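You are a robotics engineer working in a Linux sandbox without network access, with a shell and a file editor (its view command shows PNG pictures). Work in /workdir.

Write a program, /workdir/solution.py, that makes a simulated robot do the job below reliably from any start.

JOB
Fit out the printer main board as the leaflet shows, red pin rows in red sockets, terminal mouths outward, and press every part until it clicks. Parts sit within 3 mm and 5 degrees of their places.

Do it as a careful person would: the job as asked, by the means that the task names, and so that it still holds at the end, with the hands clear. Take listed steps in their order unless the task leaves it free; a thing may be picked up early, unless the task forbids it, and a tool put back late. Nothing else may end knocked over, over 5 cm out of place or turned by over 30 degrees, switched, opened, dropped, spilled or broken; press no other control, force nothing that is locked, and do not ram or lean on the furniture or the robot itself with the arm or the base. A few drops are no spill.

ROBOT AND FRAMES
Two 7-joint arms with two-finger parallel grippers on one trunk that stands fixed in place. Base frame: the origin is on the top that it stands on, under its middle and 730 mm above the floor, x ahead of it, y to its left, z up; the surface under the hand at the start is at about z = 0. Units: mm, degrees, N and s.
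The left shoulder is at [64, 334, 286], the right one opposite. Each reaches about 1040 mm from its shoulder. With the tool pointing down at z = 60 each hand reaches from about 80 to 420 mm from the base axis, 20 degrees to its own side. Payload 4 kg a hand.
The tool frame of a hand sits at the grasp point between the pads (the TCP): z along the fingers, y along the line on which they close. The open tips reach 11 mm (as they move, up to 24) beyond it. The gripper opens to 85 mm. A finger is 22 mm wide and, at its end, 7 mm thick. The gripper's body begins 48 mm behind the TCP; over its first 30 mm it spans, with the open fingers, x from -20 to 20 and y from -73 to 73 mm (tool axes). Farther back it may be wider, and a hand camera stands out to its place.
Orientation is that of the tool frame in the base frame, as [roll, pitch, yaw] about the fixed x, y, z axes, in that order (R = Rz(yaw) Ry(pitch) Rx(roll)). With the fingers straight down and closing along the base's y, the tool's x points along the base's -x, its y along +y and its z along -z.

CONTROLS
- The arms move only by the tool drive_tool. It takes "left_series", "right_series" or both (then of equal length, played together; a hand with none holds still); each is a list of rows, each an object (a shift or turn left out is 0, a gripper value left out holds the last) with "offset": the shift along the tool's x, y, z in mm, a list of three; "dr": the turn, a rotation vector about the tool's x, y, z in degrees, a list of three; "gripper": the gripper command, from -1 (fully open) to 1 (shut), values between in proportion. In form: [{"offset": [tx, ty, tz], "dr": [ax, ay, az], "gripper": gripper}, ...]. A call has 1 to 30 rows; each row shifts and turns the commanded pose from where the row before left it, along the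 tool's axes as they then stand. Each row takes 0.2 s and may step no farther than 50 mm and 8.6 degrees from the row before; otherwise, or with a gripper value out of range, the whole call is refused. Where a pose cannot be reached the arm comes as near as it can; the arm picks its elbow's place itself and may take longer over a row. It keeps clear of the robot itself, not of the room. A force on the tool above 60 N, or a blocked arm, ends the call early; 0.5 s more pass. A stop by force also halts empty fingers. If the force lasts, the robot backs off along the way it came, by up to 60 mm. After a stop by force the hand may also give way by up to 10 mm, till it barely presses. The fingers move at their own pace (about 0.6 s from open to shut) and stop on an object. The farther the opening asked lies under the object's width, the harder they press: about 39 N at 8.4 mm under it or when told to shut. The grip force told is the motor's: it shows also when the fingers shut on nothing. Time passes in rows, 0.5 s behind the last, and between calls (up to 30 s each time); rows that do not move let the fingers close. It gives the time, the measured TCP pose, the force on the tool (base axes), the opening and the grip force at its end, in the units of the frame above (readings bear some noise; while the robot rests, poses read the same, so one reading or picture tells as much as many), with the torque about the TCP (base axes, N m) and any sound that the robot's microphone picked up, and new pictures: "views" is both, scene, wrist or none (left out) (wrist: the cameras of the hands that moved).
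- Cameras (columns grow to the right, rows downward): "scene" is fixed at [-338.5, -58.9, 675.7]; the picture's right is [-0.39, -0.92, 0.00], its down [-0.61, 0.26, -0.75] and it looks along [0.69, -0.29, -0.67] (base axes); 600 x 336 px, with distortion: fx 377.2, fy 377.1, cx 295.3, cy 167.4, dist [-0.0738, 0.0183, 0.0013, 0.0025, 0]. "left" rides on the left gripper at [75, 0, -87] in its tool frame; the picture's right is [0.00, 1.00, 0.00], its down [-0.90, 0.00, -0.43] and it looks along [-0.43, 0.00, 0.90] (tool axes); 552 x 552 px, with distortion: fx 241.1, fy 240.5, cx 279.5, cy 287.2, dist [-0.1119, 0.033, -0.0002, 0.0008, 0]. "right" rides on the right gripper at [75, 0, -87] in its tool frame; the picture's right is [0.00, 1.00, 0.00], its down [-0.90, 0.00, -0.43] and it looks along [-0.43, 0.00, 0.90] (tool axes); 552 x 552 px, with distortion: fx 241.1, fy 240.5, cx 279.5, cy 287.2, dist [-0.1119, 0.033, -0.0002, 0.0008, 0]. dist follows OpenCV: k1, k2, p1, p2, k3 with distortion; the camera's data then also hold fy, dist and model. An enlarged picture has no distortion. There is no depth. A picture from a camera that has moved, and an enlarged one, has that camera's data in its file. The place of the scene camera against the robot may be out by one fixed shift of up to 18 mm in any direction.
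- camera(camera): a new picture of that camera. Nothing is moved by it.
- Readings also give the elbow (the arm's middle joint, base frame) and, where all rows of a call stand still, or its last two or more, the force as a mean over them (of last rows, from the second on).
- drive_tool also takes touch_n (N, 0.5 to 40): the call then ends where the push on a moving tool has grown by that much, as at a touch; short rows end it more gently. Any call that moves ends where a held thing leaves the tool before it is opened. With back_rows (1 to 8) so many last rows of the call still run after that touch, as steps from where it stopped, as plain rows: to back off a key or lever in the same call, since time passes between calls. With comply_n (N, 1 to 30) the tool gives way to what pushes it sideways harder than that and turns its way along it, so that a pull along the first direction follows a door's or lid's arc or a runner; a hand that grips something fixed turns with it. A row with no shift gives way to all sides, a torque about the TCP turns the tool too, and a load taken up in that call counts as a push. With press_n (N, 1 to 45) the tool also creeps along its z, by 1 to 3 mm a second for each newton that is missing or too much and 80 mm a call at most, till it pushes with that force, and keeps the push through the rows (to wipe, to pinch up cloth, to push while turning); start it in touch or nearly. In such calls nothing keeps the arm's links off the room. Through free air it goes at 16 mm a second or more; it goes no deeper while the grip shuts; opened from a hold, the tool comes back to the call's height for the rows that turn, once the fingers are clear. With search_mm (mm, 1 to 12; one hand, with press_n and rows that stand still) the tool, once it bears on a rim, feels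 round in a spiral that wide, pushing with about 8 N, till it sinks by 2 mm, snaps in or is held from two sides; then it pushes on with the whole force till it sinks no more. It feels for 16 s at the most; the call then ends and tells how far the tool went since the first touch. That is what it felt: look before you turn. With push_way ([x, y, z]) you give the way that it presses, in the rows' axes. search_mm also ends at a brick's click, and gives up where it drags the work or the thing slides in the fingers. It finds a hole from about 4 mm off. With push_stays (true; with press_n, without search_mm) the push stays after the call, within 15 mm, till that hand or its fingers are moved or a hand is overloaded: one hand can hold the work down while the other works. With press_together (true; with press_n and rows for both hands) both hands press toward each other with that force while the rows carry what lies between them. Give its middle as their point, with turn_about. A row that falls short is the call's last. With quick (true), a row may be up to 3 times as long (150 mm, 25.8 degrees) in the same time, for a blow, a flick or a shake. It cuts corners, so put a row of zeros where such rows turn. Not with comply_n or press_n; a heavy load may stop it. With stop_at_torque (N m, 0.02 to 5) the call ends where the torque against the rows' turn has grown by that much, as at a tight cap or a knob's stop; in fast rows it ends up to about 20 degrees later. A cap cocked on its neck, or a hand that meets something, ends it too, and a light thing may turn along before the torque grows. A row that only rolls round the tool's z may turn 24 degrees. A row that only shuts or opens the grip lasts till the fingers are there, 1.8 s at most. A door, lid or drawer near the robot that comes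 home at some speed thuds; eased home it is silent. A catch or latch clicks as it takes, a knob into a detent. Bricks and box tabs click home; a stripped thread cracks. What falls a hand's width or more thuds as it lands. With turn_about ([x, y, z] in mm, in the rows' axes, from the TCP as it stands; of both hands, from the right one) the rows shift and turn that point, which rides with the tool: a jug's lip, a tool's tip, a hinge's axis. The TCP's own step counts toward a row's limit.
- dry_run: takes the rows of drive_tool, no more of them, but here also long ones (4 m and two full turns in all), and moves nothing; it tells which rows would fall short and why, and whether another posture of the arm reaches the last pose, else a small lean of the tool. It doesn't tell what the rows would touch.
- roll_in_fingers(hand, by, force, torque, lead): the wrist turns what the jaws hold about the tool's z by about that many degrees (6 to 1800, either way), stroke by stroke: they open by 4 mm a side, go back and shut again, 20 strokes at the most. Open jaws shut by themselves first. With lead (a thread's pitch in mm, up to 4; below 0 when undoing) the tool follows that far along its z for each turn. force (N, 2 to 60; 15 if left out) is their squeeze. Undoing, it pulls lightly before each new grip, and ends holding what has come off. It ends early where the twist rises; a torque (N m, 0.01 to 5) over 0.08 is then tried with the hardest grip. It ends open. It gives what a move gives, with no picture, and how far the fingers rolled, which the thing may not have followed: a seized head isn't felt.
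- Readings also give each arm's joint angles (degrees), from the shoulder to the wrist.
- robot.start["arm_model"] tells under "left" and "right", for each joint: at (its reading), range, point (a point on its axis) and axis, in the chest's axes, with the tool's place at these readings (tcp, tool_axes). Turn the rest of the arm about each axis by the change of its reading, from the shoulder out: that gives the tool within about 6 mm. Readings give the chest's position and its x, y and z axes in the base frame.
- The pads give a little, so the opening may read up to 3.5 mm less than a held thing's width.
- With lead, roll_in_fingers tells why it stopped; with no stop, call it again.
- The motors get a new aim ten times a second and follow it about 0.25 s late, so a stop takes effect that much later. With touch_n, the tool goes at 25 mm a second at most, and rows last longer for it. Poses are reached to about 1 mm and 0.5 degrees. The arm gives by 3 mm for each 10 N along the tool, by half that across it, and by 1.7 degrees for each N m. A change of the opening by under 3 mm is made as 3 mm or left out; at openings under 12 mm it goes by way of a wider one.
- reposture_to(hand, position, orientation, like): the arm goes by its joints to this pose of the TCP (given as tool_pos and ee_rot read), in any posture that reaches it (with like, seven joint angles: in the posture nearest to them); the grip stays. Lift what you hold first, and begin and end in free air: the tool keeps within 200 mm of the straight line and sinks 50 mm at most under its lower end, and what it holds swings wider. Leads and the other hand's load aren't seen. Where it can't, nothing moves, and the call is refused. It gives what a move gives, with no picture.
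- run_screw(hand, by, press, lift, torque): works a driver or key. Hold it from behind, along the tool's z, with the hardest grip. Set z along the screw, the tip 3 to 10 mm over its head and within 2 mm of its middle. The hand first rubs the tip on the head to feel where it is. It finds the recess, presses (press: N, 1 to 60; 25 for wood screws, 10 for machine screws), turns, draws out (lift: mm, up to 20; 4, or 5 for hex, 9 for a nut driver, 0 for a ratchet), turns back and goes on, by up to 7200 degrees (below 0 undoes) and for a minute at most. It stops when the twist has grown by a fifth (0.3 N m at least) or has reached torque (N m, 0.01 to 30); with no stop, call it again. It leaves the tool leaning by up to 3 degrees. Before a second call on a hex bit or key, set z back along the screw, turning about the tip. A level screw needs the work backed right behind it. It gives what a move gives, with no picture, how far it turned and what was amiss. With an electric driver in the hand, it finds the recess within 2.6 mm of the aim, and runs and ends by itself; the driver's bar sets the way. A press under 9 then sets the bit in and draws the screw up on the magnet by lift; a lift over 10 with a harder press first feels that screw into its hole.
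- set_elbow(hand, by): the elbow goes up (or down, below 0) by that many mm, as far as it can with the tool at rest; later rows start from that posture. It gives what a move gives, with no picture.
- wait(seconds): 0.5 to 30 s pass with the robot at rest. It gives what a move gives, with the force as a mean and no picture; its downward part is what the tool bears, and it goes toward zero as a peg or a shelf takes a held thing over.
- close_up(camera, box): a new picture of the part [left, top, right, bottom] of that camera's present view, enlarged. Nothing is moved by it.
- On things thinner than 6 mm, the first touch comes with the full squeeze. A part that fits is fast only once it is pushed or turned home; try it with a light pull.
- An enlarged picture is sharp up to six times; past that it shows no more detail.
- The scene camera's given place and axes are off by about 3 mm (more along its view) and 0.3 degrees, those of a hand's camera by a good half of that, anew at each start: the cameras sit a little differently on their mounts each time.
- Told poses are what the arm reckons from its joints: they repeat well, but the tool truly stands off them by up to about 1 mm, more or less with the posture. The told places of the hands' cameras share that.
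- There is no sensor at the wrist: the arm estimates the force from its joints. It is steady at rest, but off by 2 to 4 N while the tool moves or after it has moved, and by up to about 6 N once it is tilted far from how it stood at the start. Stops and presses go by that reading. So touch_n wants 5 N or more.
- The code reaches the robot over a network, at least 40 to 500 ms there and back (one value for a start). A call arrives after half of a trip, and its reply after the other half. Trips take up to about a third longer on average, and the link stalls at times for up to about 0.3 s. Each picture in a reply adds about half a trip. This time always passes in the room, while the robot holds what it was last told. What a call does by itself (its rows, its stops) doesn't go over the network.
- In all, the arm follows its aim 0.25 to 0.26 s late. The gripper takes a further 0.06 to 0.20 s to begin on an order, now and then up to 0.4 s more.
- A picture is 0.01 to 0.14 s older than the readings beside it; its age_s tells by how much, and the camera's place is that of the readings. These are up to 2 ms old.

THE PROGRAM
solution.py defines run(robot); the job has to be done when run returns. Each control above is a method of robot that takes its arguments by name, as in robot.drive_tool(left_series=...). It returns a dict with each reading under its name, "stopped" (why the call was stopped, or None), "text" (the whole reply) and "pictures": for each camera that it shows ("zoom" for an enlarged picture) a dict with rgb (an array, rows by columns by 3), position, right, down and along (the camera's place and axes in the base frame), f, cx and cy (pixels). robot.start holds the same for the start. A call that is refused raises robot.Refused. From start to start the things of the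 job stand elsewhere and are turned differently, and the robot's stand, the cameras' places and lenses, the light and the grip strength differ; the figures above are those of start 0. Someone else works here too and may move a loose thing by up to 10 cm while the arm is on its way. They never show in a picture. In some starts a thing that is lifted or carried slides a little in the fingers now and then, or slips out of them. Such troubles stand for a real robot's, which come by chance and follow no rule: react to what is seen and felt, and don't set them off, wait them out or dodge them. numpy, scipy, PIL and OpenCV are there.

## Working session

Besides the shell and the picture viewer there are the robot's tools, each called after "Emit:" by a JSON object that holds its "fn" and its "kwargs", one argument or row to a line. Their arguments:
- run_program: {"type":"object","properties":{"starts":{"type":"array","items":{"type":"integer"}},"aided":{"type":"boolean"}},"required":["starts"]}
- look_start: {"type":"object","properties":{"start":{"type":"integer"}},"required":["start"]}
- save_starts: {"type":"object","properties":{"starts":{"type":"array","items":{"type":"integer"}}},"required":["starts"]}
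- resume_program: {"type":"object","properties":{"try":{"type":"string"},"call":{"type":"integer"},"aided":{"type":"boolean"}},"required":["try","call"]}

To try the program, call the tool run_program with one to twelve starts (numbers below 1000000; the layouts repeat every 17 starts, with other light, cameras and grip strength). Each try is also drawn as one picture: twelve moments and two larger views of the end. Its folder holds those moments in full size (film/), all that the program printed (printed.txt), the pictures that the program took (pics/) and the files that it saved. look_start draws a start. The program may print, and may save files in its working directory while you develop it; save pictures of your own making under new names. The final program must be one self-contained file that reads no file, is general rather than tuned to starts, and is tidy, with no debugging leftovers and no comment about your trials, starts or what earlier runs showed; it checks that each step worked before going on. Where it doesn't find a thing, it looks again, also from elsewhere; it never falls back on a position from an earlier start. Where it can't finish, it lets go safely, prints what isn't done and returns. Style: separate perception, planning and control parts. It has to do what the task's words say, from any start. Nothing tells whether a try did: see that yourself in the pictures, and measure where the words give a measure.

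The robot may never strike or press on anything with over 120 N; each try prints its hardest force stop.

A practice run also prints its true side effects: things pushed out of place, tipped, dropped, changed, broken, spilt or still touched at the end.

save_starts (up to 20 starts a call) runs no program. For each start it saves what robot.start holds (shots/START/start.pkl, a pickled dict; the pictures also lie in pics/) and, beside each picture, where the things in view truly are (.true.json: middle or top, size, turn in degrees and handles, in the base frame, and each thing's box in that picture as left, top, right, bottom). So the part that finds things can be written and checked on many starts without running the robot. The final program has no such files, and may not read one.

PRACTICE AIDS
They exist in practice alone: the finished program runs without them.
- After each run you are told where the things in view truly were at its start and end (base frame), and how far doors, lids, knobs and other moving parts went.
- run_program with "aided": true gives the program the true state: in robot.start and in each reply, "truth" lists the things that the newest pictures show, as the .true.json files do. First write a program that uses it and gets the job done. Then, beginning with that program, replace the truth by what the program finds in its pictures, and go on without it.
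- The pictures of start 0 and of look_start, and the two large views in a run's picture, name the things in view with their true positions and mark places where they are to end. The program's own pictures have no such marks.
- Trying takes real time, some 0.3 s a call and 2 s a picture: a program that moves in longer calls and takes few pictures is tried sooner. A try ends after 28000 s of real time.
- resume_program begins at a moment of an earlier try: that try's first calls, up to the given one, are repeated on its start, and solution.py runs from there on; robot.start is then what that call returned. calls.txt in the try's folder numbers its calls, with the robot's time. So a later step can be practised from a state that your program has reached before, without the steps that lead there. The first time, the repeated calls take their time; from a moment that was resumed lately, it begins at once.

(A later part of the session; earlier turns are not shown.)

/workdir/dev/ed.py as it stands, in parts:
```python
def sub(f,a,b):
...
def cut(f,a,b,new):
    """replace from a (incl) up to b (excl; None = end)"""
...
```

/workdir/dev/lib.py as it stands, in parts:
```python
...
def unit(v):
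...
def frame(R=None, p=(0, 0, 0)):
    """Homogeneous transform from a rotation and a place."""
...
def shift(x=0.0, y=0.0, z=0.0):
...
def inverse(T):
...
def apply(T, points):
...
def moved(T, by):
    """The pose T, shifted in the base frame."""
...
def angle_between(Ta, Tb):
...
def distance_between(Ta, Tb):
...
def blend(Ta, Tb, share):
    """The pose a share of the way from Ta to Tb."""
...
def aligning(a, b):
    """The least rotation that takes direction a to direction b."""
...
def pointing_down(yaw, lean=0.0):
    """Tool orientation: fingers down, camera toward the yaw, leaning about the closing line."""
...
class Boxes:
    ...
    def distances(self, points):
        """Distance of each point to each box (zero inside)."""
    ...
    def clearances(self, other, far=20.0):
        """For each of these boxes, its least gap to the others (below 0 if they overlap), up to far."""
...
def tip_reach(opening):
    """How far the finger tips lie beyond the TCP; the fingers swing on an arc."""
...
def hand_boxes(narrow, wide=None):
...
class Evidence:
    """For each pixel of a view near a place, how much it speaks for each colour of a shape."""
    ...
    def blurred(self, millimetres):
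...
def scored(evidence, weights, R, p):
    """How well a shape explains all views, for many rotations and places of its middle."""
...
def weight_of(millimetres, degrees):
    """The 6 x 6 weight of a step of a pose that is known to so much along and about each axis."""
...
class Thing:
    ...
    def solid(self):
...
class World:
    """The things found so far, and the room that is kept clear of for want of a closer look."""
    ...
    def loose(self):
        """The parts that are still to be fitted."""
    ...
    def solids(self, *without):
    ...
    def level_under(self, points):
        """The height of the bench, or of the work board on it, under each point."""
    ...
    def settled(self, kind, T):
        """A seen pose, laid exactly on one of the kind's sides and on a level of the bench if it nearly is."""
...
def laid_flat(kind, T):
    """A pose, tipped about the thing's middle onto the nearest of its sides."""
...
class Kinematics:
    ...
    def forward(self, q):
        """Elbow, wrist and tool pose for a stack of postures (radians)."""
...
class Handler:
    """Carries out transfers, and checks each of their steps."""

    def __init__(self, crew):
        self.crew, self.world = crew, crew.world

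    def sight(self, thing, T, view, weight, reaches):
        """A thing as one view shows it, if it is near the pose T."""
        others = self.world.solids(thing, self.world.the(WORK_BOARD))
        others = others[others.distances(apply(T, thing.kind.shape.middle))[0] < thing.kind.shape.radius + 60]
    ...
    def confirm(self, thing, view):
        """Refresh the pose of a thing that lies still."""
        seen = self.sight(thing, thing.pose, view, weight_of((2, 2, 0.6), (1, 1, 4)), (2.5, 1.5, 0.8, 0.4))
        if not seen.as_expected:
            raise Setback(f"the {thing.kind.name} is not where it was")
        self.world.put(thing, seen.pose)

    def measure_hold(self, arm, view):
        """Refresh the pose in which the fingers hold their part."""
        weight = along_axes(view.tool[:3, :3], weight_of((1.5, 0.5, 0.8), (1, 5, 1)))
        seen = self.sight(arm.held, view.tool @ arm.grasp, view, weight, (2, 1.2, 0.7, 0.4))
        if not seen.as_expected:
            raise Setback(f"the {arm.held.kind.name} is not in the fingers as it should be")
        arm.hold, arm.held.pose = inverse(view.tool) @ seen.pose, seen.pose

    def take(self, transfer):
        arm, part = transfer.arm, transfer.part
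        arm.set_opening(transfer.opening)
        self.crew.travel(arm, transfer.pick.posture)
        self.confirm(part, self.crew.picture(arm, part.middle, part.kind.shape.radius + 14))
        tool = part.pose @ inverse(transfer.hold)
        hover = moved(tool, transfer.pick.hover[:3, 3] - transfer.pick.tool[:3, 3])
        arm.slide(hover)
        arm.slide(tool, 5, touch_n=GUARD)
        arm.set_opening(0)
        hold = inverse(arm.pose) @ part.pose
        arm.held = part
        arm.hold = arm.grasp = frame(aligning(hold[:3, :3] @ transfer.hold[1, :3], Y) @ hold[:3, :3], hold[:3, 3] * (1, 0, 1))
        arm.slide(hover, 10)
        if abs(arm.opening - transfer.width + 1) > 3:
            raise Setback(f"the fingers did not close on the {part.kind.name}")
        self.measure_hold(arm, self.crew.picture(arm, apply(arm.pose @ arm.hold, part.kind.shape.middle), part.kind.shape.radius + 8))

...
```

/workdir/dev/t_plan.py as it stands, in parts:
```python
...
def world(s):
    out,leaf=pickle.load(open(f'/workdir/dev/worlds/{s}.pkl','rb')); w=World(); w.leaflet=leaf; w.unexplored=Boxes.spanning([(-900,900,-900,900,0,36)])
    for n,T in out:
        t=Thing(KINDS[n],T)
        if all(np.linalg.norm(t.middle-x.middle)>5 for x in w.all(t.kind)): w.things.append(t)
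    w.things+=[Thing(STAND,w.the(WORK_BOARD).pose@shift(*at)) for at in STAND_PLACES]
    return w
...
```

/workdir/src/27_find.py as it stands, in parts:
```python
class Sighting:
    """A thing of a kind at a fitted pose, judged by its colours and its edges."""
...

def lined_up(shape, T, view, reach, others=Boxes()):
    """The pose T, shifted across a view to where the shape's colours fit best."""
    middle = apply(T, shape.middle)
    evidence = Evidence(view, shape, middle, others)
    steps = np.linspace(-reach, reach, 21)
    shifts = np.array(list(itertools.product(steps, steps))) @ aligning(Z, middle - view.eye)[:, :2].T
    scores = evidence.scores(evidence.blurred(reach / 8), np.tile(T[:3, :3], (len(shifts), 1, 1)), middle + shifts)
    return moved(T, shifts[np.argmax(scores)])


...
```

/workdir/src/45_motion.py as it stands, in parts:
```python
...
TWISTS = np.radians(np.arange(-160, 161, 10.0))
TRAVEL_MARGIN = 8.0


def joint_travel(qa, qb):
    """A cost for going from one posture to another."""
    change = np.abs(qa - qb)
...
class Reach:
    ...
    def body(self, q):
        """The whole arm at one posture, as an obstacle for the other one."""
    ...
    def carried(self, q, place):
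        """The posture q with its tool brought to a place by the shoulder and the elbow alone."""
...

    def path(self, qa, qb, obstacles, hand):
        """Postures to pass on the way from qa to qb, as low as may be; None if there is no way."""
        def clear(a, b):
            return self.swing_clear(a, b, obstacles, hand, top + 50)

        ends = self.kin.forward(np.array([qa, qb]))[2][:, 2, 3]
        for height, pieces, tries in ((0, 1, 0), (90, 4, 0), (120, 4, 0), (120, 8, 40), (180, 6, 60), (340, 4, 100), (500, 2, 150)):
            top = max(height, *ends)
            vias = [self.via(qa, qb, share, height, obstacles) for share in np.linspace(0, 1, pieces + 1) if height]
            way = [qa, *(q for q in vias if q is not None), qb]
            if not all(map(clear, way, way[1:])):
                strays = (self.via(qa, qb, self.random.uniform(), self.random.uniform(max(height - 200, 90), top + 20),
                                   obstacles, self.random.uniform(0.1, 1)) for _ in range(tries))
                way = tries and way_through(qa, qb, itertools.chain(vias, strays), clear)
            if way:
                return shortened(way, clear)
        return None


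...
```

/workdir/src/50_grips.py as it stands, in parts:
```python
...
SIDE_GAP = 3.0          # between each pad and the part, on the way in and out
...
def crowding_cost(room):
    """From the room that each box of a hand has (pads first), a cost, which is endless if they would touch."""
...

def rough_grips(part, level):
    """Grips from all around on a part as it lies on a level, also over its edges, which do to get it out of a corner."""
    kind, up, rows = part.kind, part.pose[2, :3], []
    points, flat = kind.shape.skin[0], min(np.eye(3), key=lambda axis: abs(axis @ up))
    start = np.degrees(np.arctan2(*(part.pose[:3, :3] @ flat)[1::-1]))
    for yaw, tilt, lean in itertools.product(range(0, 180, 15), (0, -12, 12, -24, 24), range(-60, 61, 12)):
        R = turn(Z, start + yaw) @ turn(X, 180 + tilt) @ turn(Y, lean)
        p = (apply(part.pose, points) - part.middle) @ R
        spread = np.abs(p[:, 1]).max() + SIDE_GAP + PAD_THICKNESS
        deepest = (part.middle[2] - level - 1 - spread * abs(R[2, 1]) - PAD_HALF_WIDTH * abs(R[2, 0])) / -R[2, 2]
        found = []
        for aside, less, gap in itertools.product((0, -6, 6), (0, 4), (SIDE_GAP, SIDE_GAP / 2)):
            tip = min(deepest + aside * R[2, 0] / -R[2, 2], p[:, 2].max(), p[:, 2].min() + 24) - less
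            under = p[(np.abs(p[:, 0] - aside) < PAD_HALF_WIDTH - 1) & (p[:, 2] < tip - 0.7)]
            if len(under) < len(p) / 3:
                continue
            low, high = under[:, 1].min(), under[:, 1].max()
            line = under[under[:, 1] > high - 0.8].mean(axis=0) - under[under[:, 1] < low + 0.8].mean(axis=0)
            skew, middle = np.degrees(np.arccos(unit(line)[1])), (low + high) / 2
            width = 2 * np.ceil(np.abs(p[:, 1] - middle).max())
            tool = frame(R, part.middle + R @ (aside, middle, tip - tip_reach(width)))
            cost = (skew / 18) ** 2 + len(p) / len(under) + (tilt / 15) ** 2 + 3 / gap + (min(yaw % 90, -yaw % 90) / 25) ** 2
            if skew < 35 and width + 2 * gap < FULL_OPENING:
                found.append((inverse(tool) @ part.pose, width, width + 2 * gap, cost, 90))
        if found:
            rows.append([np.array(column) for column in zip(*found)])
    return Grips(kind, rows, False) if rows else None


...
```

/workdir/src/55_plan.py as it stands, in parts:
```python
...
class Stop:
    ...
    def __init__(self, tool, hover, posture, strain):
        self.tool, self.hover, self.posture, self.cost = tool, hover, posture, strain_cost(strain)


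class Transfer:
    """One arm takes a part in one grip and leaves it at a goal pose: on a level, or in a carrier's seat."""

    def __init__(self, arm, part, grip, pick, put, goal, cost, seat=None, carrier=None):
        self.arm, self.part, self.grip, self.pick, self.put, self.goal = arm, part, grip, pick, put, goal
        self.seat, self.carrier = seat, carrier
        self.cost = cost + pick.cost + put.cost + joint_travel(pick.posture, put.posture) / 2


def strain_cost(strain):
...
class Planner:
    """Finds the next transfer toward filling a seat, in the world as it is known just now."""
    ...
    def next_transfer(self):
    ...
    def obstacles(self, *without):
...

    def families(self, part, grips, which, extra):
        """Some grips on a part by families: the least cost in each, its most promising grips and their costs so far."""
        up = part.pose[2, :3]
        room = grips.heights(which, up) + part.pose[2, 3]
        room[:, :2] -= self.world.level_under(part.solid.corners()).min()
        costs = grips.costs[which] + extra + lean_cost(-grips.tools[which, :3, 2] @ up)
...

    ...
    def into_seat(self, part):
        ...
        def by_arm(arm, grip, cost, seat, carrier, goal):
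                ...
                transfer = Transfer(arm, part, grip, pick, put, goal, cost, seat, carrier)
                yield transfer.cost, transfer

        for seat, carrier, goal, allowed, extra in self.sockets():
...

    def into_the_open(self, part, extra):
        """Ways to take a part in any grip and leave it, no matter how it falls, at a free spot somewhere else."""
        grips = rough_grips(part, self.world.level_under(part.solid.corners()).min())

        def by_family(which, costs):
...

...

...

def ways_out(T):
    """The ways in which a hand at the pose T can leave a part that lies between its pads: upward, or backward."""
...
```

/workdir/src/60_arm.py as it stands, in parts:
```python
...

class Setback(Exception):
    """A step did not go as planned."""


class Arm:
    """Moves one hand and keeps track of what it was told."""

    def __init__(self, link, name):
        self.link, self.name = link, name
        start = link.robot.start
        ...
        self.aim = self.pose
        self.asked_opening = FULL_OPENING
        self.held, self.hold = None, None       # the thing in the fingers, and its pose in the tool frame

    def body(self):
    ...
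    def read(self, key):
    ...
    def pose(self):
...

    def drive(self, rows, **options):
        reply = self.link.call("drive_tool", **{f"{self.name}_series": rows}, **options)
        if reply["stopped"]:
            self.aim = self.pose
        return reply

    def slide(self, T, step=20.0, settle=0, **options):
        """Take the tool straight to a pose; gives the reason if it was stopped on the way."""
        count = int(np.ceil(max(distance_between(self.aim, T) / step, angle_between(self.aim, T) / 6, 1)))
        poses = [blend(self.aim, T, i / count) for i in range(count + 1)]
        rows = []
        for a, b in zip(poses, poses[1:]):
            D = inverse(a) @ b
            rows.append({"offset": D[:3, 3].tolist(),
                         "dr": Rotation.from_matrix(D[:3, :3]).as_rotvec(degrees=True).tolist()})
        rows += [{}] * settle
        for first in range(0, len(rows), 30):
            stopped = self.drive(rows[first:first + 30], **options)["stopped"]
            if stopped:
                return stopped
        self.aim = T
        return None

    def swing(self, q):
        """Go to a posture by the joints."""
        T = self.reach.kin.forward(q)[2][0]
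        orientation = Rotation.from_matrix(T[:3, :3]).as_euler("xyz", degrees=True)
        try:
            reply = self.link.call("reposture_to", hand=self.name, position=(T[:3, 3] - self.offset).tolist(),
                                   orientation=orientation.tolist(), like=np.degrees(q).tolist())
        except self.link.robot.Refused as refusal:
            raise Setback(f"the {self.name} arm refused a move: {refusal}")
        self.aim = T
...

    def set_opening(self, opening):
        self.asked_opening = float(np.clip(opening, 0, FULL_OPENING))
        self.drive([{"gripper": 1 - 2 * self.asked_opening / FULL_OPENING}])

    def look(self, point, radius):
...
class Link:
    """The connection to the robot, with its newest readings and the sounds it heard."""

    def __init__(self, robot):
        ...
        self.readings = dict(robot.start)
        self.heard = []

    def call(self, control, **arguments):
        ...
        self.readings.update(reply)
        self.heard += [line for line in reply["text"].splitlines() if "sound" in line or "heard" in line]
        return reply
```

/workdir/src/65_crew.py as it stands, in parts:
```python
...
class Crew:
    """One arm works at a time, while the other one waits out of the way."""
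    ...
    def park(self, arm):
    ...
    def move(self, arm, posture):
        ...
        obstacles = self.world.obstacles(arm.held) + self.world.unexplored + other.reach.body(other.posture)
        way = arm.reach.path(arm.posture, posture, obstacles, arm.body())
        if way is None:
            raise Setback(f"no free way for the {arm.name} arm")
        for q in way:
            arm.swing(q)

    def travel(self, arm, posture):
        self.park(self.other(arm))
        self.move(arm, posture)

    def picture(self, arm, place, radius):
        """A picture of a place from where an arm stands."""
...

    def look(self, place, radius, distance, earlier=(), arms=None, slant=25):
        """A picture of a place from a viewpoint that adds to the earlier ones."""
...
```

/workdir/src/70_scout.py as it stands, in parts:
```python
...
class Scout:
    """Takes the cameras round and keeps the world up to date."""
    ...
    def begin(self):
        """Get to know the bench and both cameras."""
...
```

```bash
cd /workdir && cat > /tmp/e1.py <<'EOF'
import sys; sys.path.insert(0,'/workdir/dev')
from ed import *
# ---- perception: tracking
sub('27_find.py','''def lined_up(shape''','''def track(kind, T, view, axes, sway, others):
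    """A thing as one view shows it near the pose T, from which it may have slid and turned in a plane.

    The plane's normal is the last of the axes; the sway is how far the thing is commonly off along each of them.
    """
    shape, middle = kind.shape, apply(T, kind.shape.middle)
    evidence = Evidence(view, shape, middle)

    def sighted(start, millimetres, degrees):
        both = np.kron(np.eye(2), axes)
        prior = T, both @ weight_of(millimetres, (1, 1, degrees)) @ both.T
        return Sighting(kind, Fit(shape, start, [view], (2.2, 1.3, 0.7, 0.4), others, prior), [evidence], others)

    near = sighted(T, sway, 4)
    slides = np.array(list(itertools.product(*[np.linspace(-1, 1, 13)] * 2, np.linspace(-1, 1, 11))))
    spins = Rotation.from_rotvec(np.outer(slides[:, 2] * min(9 / shape.radius, 0.6), axes[:, 2])).as_matrix()
    places = middle + 9 * slides[:, :2] @ axes[:, :2].T
    scores = scored([evidence], [evidence.blurred(0.9)], spins @ T[:3, :3], places)
    best = np.argmax(scores - 0.1 * np.abs(scores.max()) * np.sum(slides ** 2, axis=1))
    if near.sure and np.abs(slides[best]).max() < 0.25:
        return near
    far = sighted(frame(spins[best]) @ moved(T, places[best] @ spins[best] - middle), (6, 6, sway[2]), 20)
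    return far if far.credible and far.merit > 1.25 * near.merit else near


def lined_up(shape''')
# ---- arm
cut('60_arm.py','class Setback','class Arm','''class Setback(Exception):
    """A step did not go as planned; a thing may have gone astray in it."""

    def __init__(self, message, astray=None):
        super().__init__(message)
        self.astray = astray


''')
sub('60_arm.py','''        self.asked_opening = FULL_OPENING
        self.held, self.hold = None, None       # the thing in the fingers, and its pose in the tool frame
''','''        self.held = None                        # the part in the fingers
        self.grasp = self.hold = None           # its pose in the tool frame: as it was taken, and as it was last seen
''')
cut('60_arm.py','    def drive(self','    def swing(','''    def drive(self, rows, **options):
        return self.link.call("drive_tool", **{f"{self.name}_series": rows}, **options)["stopped"]

    def slide(self, T, step=20.0, **options):
        """Take the tool straight to a pose; gives the reason if it was stopped on the way."""
        count = int(np.ceil(max(distance_between(self.aim, T) / step, angle_between(self.aim, T) / 6, 1)))
        poses = [blend(self.aim, T, i / count) for i in range(count + 1)]
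        changes = [inverse(a) @ b for a, b in zip(poses, poses[1:])]
        rows = [{"offset": D[:3, 3].tolist(), "dr": Rotation.from_matrix(D[:3, :3]).as_rotvec(degrees=True).tolist()}
                for D in changes]
        for first in range(0, count, 30):
            stopped = self.drive(rows[first:first + 30], **options)
            if stopped:
                line = (T - self.aim)[:3, 3]
                on_line = blend(self.aim, T, np.clip((self.pose - self.aim)[:3, 3] @ line / max(line @ line, 1), 0, 1))
                self.aim = on_line if "touch_n" in options and distance_between(on_line, self.pose) < 3 else self.pose
                return stopped
        self.aim = T
        return None

    def push(self, way, limit, room):
        """Push along a way until something snaps in, the force reaches a limit or the room is used up; then ease off."""
        start, snaps = self.pose, self.link.snaps
        for _ in range(20):
            force = -self.force @ way
            if self.link.snaps > snaps or force > limit or (self.pose - start)[:3, 3] @ way > room:
                break
            if self.slide(moved(self.aim, np.clip((limit + 3 - force) / 3, 1.5, 6) * way), 2):
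                break
        self.slide(moved(self.aim, ((self.pose - self.aim)[:3, 3] @ way) * way), 3)

''')
cut('60_arm.py','    def set_opening','    def look(','''    def set_opening(self, opening):
        self.drive([{"gripper": float(np.clip(1 - 2 * opening / FULL_OPENING, -1, 1))}])

''')
sub('60_arm.py','''its newest readings and the sounds it heard."""''','''its newest readings and a count of the snaps that it has heard."""''')
sub('60_arm.py','''        self.heard = []
''','''        self.snaps = 0
''')
sub('60_arm.py','''        self.heard += [line for line in reply["text"].splitlines() if "sound" in line or "heard" in line]
''','''        heard = " ".join(line for line in reply["text"].splitlines() if line.startswith("heard"))
        self.snaps += heard.count("snap") + heard.count("click")
''')
# ---- planner: carry way
sub('55_plan.py','''        self.tool, self.hover, self.posture, self.cost = tool, hover, posture, strain_cost(strain)
''','''        self.tool, self.hover, self.posture, self.cost = tool, hover, posture, strain_cost(strain)

    def above(self, tool):
        """The pose above a tool pose that lies a little off this stop's."""
        return moved(tool, (self.hover - self.tool)[:3, 3])
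''')
sub('55_plan.py','''        self.cost = cost + pick.cost + put.cost + joint_travel(pick.posture, put.posture) / 2
''','''        self.cost = cost + pick.cost + put.cost + joint_travel(pick.posture, put.posture) / 2
        self.way = None         # the postures that carry the part from above the pick to above the put
''')
sub('55_plan.py','''    def families(self, part''','''    def carried(self, transfer):
        """A transfer with its way through the air, if there is one; the higher that is, the more it costs."""
        arm, part, grip = transfer.arm, transfer.part, transfer.grip
        transfer.way = arm.reach.path(transfer.pick.posture, transfer.put.posture, self.crew.obstacles(arm, part) + self.world.unexplored,
                                      hand_boxes(grip.width) + part.kind.solid.at(grip.hold), LOW_WAYS)
        if transfer.way:
            yield transfer.cost + max(arm.reach.kin.forward(np.array(transfer.way))[2][:, 2, 3].max() - 150, 0) / 100, transfer

    def families(self, part''')
s=open('/workdir/src/55_plan.py').read()
a='''                yield transfer.cost, transfer
'''
assert s.count(a)==3
s=s.replace(a,'''                yield transfer.cost, self.carried(transfer)
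''')
s=s.replace('''        grips = rough_grips(part, self.world.level_under(part.solid.corners()).min())
''','''        grips = rough_grips(part)
''')
s=s.replace('''    def into_the_open(self''','''    def into_the_open(self''')
s=s.replace('''def ways_out(T):''','''    def press_stop(self, part, point):
        """An arm and a stop for pressing a point of a part home with the tips of the shut fingers; None if there is none."""
        options, hand = [], hand_boxes(0)
        for yaw, lean, arm in itertools.product(range(0, 360, 90), (0, 15, -15), self.arms):
            T = part.pose @ frame(pointing_down(yaw, lean), point) @ shift(PAD_HALF_WIDTH * np.sign(-lean), 0, -tip_reach(0))
            cost = crowding_cost(hand.at(T).clearances(self.obstacles(part), 6)[None])[0] + abs(lean) / 5
            stop = np.isfinite(cost) and self.stop(arm, T, hand, part, [part.pose[:3, 2]])
            if stop:
                options.append((cost + stop.cost + joint_travel(stop.posture, arm.posture), arm, stop))
        return min(options, key=lambda option: option[0])[1:] if options else None


def ways_out(T):''').replace('''


    def press_stop''','''

    def press_stop''')
open('/workdir/src/55_plan.py','w').write(s)
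sub('50_grips.py','''def rough_grips(part, level):
    """Grips from all around on a part as it lies on a level, also over its edges, which do to get it out of a corner."""
    kind, up, rows = part.kind, part.pose[2, :3], []
''','''def rough_grips(part):
    """Grips from all around on a part as it lies, also over its edges, which do to get it out of a corner."""
    kind, up, rows = part.kind, part.pose[2, :3], []
    level = kind.shape.boxes.at(part.pose).corners()[:, 2].min()
''')
sub('45_motion.py','''TRAVEL_MARGIN = 8.0
''','''TRAVEL_MARGIN = 8.0
# ways to try: their height, into how many pieces they are cut, and how many detours may be tried
LOW_WAYS = (0, 1, 0), (90, 4, 0), (120, 4, 0), (120, 8, 40), (180, 6, 60)
ALL_WAYS = LOW_WAYS + ((340, 4, 100), (500, 2, 150))
''')
sub('45_motion.py','def path(self, qa, qb, obstacles, hand):','def path(self, qa, qb, obstacles, hand, ways=ALL_WAYS):')
sub('45_motion.py','''in ((0, 1, 0), (90, 4, 0), (120, 4, 0), (120, 8, 40), (180, 6, 60), (340, 4, 100), (500, 2, 150)):''','''in ways:''')
# ---- crew
sub('65_crew.py','''        way = arm.reach.path(arm.posture, posture, obstacles, arm.body())
        if way is None:
            raise Setback(f"no free way for the {arm.name} arm")
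        for q in way:
''','''        way = arm.reach.path(arm.posture, posture, obstacles, arm.body())
        if way is None:
            ends = arm.posture, self.parked[arm.name], posture
            legs = [arm.reach.path(a, b, obstacles, arm.body()) for a, b in zip(ends, ends[1:])]
            if not all(legs):
                raise Setback(f"no free way for the {arm.name} arm")
            way = legs[0] + legs[1]
        for q in way:
''')
EOF
python3 /tmp/e1.py && cat > src/80_handler.py <<'EOF'


# ======================================================================
# Control: handling one part
# ======================================================================

GUARD = 9.0             # newtons that end a move which should touch nothing
TOUCH = 6.0             # newtons that tell a touch
PUSH_IN_GRIP, PUSH_WITH_TIPS = 38.0, 50.0
LINED_UP = 1.15         # a part's lower corners may be so far beside their places as it is pushed in
NUDGES = ((0, 0), (0, 0), (0.8, 0), (-0.8, 0))      # across the seat, for one try after another


def misplacement(kind, T):
    """For a part at the pose T in its seat's frame: how far its lower corners are beside their places, and its height."""
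    corners = kind.shape.low * Z + np.array(list(itertools.product((-1, 1), (-1, 1), [0]))) * kind.shape.high
    off = apply(T, corners) - corners
    return np.linalg.norm(off[:, :2], axis=1).max(), T[2, 3]


class Handler:
    """Carries out transfers, and checks each of their steps."""

    def __init__(self, crew):
        self.crew, self.world = crew, crew.world

    def carry_out(self, transfer):
        arm = transfer.arm
        self.take(transfer)
        try:
            for q in transfer.way:
                arm.swing(q)
            if transfer.seat:
                self.insert(transfer)
            else:
                self.set_down(transfer)
        except Setback as setback:
            if arm.held:
                self.put_back(transfer)
            raise Setback(str(setback), setback.astray or transfer.part)

    def sight(self, thing, T, view, axes, sway):
        others = self.world.solids(thing, self.world.the(WORK_BOARD))
        others = others[others.distances(apply(T, thing.kind.shape.middle))[0] < thing.kind.shape.radius + 60]
        return track(thing.kind, T, view, axes, sway, others)

    def confirm(self, thing, view):
        """Refresh the pose of a thing that lies still."""
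        seen = self.sight(thing, thing.pose, view, np.eye(3), (2, 2, 0.6))
        if not seen.as_expected:
            raise Setback(f"the {thing.kind.name} is not where it was", thing)
        self.world.put(thing, seen.pose)

    def look_at(self, arm, thing):
        self.confirm(thing, self.crew.picture(arm, thing.middle, thing.kind.shape.radius + 14))

    def measure_hold(self, arm, view):
        """Refresh the pose in which the fingers hold their part."""
        seen = self.sight(arm.held, view.tool @ arm.grasp, view, view.tool[:3, [2, 0, 1]], (0.8, 1.5, 0.5))
        if not seen.as_expected:
            raise Setback(f"the {arm.held.kind.name} is not in the fingers as it should be")
        arm.hold, arm.held.pose = inverse(view.tool) @ seen.pose, seen.pose
        if distance_between(arm.hold, arm.grasp) > 3 or angle_between(arm.hold, arm.grasp) > 8:
            arm.grasp = arm.hold

    def check_room(self, transfer, tool):
        """The hand has to fit in at the put also if the part has slid in the fingers."""
        if transfer.grip.hand(False).at(tool).clearances(self.world.obstacles(transfer.part)).min() < -1.2:
            raise Setback(f"the {transfer.part.kind.name} has slid too far in the fingers")

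    def take(self, transfer):
        arm, part, grip = transfer.arm, transfer.part, transfer.grip
        if arm.opening > grip.opening + 3:
            arm.set_opening(grip.opening)
        self.crew.travel(arm, transfer.pick.posture)
        if abs(arm.opening - grip.opening) > 1:
            arm.set_opening(grip.opening)
        self.look_at(arm, part)
        tool = part.pose @ grip.tool
        hover = transfer.pick.above(tool)
        arm.slide(hover, 10, touch_n=GUARD)
        arm.slide(tool, 4, touch_n=GUARD)
        arrived = distance_between(arm.pose, tool) < 3
        if arrived:
            arm.set_opening(0)
        if not arrived or not (grip.width - 4.5 if grip.square else 1.5) < arm.opening < grip.width + 2.5:
            arm.set_opening(grip.opening)
            arm.slide(hover, 10)
            raise Setback(f"the fingers did not close on the {part.kind.name}", part)
        hold = inverse(arm.pose) @ part.pose
        hold = frame(aligning(hold[:3, :3] @ grip.hold[1, :3], Y) @ hold[:3, :3], hold[:3, 3])
        arm.held, arm.grasp = part, moved(hold, (apply(grip.hold, part.kind.shape.middle) - apply(hold, part.kind.shape.middle)) * Y)
        arm.hold = arm.grasp
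        arm.slide(hover, 10)

    def let_go(self, arm, hover):
        part = arm.held
        part.pose = arm.pose @ arm.hold
        arm.set_opening(arm.opening + 2 * SIDE_GAP + 1)
        arm.held = None
        arm.slide(hover, 10)

    def lower(self, arm, stop, tool):
        """Bring the held part down from above a tool pose until it bears on something, and leave it there."""
        hover = stop.above(tool)
        way = unit((tool - hover)[:3, 3])
        if not (arm.slide(hover, 10, touch_n=GUARD) or arm.slide(moved(tool, -5 * way), 4, touch_n=GUARD)):
            arm.slide(moved(arm.aim, -13 * Z), 1, touch_n=TOUCH)
        self.let_go(arm, hover)

    def put_back(self, transfer):
        """After a setback, leave the part where it was taken from, unless the fingers have lost it."""
        arm = transfer.arm
        if arm.opening < 1.5:
            arm.held.pose, arm.held = arm.pose @ arm.hold, None
            return
        self.crew.move(arm, transfer.pick.posture)
        self.lower(arm, transfer.pick, transfer.pick.tool)

    def set_down(self, transfer):
        arm, part = transfer.arm, transfer.part
        if transfer.grip.square:
            self.measure_hold(arm, self.crew.picture(arm, apply(arm.pose @ arm.hold, part.kind.shape.middle), part.kind.shape.radius + 12))
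        tool = transfer.goal @ inverse(arm.hold) if transfer.grip.square else transfer.put.tool
        self.check_room(transfer, tool)
        self.lower(arm, transfer.put, tool)
        part.pose = self.world.settled(part.kind, laid_flat(part.kind, part.pose))
        self.look_at(arm, part)

    def gauge(self, transfer, place):
        """See the held part and its carrier in one picture; gives the part's pose in the frame of its seat."""
        arm, part, carrier = transfer.arm, transfer.part, transfer.carrier
        part.pose = arm.pose @ arm.hold
        view = self.crew.picture(arm, (part.middle + apply(carrier.pose, place[:3, 3])) / 2,
                                 max(part.kind.shape.radius + 20, min(carrier.kind.shape.radius, 55)))
        self.measure_hold(arm, view)
        self.confirm(carrier, view)
        return inverse(carrier.pose @ place) @ part.pose

    def enter(self, transfer, place):
        """Bring the held part down into the mouth of its seat; gives how far it is still above home."""
        arm, seat, carrier = transfer.arm, transfer.seat, transfer.carrier
        for nudge in NUDGES:
            self.gauge(transfer, place)
            tool, axis = carrier.pose @ place @ shift(*nudge) @ inverse(arm.hold), carrier.pose[:3, 2]
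            self.check_room(transfer, tool)
            if not arm.slide(moved(tool, (seat.depth + 12) * axis), 4, touch_n=GUARD):
                arm.slide(moved(tool, -7 * axis), 1, touch_n=TOUCH)
            aside, height = misplacement(seat.kind, self.gauge(transfer, place))
            if aside < LINED_UP and height < seat.depth + 1:
                return height
            arm.slide(moved(arm.aim, (seat.depth + 14 - height) * axis), 4)
        raise Setback(f"the {seat.kind.name} does not go into its seat")

    def insert(self, transfer):
        arm, part, seat, carrier = transfer.arm, transfer.part, transfer.seat, transfer.carrier
        place, snaps = inverse(carrier.pose) @ transfer.goal, self.crew.link.snaps
        try:
            height = self.enter(transfer, place)
        except Setback:
            arm.slide(moved(arm.aim, max((transfer.put.hover - arm.aim)[:3, 3] @ carrier.pose[:3, 2], 0) * carrier.pose[:3, 2]), 5)
            raise
        if self.crew.link.snaps == snaps:
            arm.push(-carrier.pose[:3, 2], PUSH_IN_GRIP if seat.snaps else GUARD, height + 3)
        self.let_go(arm, transfer.put.above(arm.aim))
        aside, height = self.inspect(arm, part, carrier, place)
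        for point in part.kind.press_points if seat.snaps else ():
            if aside < 2 and height < seat.depth and self.crew.link.snaps < snaps + seat.snaps:
                aside, height = self.inspect(self.press(part, point, height), part, carrier, place)
        if aside > 2.5 or height > (2 if self.crew.link.snaps > snaps or not seat.snaps else 0.5):
            raise Setback(f"the {part.kind.name} is not home in its seat")
        if seat.snaps:
            part.pose, part.seat = carrier.pose @ place, seat

    def inspect(self, arm, part, carrier, place):
        """How far a part that stands free in its seat is beside its place, and how far above home."""
        view = self.crew.picture(arm, part.middle, max(part.kind.shape.radius + 20, min(carrier.kind.shape.radius, 55)))
        self.confirm(carrier, view)
        seen = self.sight(part, part.pose, view, carrier.pose[:3, [2, 0, 1]], (2, 0.5, 0.5))
        if not seen.as_expected:
            raise Setback(f"the {part.kind.name} did not stay in its seat")
        part.pose = seen.pose
        return misplacement(part.kind, inverse(carrier.pose @ place) @ part.pose)

    def press(self, part, point, height):
        """Press a part home with the tips of the shut fingers; gives the arm that did."""
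        found = Planner(self.crew, None).press_stop(part, point)
        if not found:
            raise Setback(f"no room to press the {part.kind.name}")
        arm, stop = found
        self.crew.travel(arm, stop.posture)
        arm.set_opening(0)
        self.look_at(arm, part)
        way = -part.pose[:3, 2]
        arm.slide(moved(stop.tool, 8 * way), 2, touch_n=TOUCH)
        arm.push(way, PUSH_WITH_TIPS, height + 3)
        arm.slide(stop.hover, 10)
        return arm
EOF
cat > src/90_job.py <<'EOF'


# ======================================================================
# Control: the job
# ======================================================================

MOST_TRANSFERS, MOST_SETBACKS = 16, 8       # for one seat


class Fitter:
    """Goes through the leaflet's steps, and makes up for setbacks."""

    def __init__(self, robot):
        self.world = World()
        self.crew = Crew(robot, self.world)
        self.scout, self.handler = Scout(self.crew), Handler(self.crew)

    def is_filled(self, seat):
        return any(thing.seat is seat for thing in self.world.things)

    def fill(self, seat):
        """Bring a part into a seat, by as many transfers as that takes."""
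        failures, setbacks = [], 0
        for _ in range(MOST_TRANSFERS):
            transfer = None
            try:
                self.scout.provide(seat)
                transfer = Planner(self.crew, seat, failures).next_transfer()
                if not transfer:
                    raise Setback(f"no way to take the {seat.kind.name}", self.world.loose(seat.kind)[setbacks % len(self.world.loose(seat.kind))])
                self.handler.carry_out(transfer)
            except Setback as setback:
                print(f"Setback: {setback}.")
                setbacks += 1
                failures += [transfer] if transfer else []
                if setbacks == MOST_SETBACKS:
                    return
                if setback.astray:
                    self.scout.lost(setback.astray)
            if self.is_filled(seat):
                return

    def fit_out(self):
        self.scout.begin()
        for seat in STEPS:
            self.fill(seat)
            if not self.is_filled(seat):
                return

    def finish(self):
        """Let go of anything that is still held, take the hands away and say what isn't done."""
        for arm in self.crew.arms.values():
            if arm.held:
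                self.handler.leave(arm)
            with contextlib.suppress(Setback):
                self.crew.park(arm)
        left_out = [seat.kind.name for seat in STEPS if not self.is_filled(seat)]
        print(f"Not fitted: {', '.join(left_out)}." if left_out else "All parts are fitted.")


def run(robot):
    fitter = Fitter(robot)
    try:
        fitter.fit_out()
    except Setback as setback:
        print(f"Setback: {setback}.")
    finally:
        fitter.finish()
EOF
tail -5 src/55_plan.py; tail -3 src/70_scout.py; head -3 src/60_arm.py; cat runs/013_start0/printed.txt | head -40; cat runs/013_start0/calls.txt | tail -3
```

```text
def lying(kind, R, spot):
    """The pose of a part, turned by R, whose middle is above a spot and whose lowest corner is level with it."""
    middle, lowest = R @ kind.shape.middle, (kind.solid.corners() @ R[2]).min()
    return frame(R, np.subtract(spot, (middle[0], middle[1], lowest)))
                found = None
            if not found:
                in_vain.append(lead)
# ======================================================================
# Control: one arm
# ======================================================================
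  rec 24 main board 4 [346.  31.  16.] m 0.83 s 0.51 True err [-0.1  0.9 -0.9] tilt 0/0
  rec 35 main board 4 [361.  11.  29.] m 0.78 s 0.31 True err [-0.5  0.4 -2.2] tilt 0/0
  rec 50 fan bridge 2 [184. -70.  16.] m 0.94 s 0.82 True err [ 0.5  0.4 -1.1] tilt 0/0
  rec 55 green terminal 2 [70. 53. 16.] m 0.44 s 0.06 True err [-261.8  323.8  -10.6] tilt 106/90
  rec 57 green terminal 3 [62. 47.  8.] m 0.30 s 0.03 True err [-263.5  329.   -11.1] tilt 60/90
  rec 61 stepper driver 2 [73. 64. 16.] m 0.54 s 0.09 True err [-75.  -51.7   5.5] tilt 76/0
  rec 61 radio module 2 [73. 64. 16.] m 0.85 s 0.60 True err [-0.4  0.9 -0.5] tilt 0/0
  rec 65 fan 2 [79. 35. 16.] m 0.60 s 0.14 True err [-132.6  376.2   -3.1] tilt 75/24
  rec 68 fan 3 [81. 52. 12.] m 0.56 s 0.05 True err [-141.1  379.7  -14.1] tilt 82/24
  rec 71 fan 4 [73. 49.  1.] m 0.56 s 0.07 True err [-138.9  379.8  -11.6] tilt 102/24
  rec 78 stepper driver 2 [108. 132.  16.] m 0.83 s 0.71 True err [-0.   1.3  0.2] tilt 0/0
  rec 82 stepper driver 2 [156. 130.  16.] m 0.90 s 0.72 True err [0.4 0.7 0.4] tilt 104/104
  rec 86 stepper driver 2 [ 182. -118.   16.] m 0.88 s 0.78 True err [-0.4  0.1 -0.9] tilt 179/180
  rec 90 yellow fuse 2 [211. 119.  16.] m 0.16 s 0.11 True err [-90.8 107.3   9.8] tilt 120/90
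  rec 94 stepper driver 2 [214. 101.  16.] m 0.81 s 0.60 True err [-0.7  0.3 -0.1] tilt 104/104
  rec 98 stepper driver 2 [217.  76.  16.] m 0.81 s 0.64 True err [-0.2  0.9  0.4] tilt 0/0
  rec 102 yellow fuse 2 [354. 110.  16.] m 0.94 s 0.42 True err [-0.3  1.5  0.3] tilt 89/90
  rec 106 fan 2 [ 440. -117.   16.] m 0.98 s 0.91 True err [0.1 1.3 0.3] tilt 24/24
  rec 110 orange terminal 2 [476.   3.  16.] m 0.98 s 0.66 True err [-0.6  0.7 -0.4] tilt 90/90
  rec 115 green terminal 2 [486. -58.  16.] m 0.97 s 0.66 True err [-0.2  1.   0.3] tilt 90/90
  rec 120 red fuse 2 [383. -87.  16.] m 0.97 s 0.73 True err [-0.2  0.3 -0.8] tilt 86/87
missing [] call 120 309.5 75
125 320.7 s close_up
126 324.4 s reposture_to
127 324.6 s close_up
```

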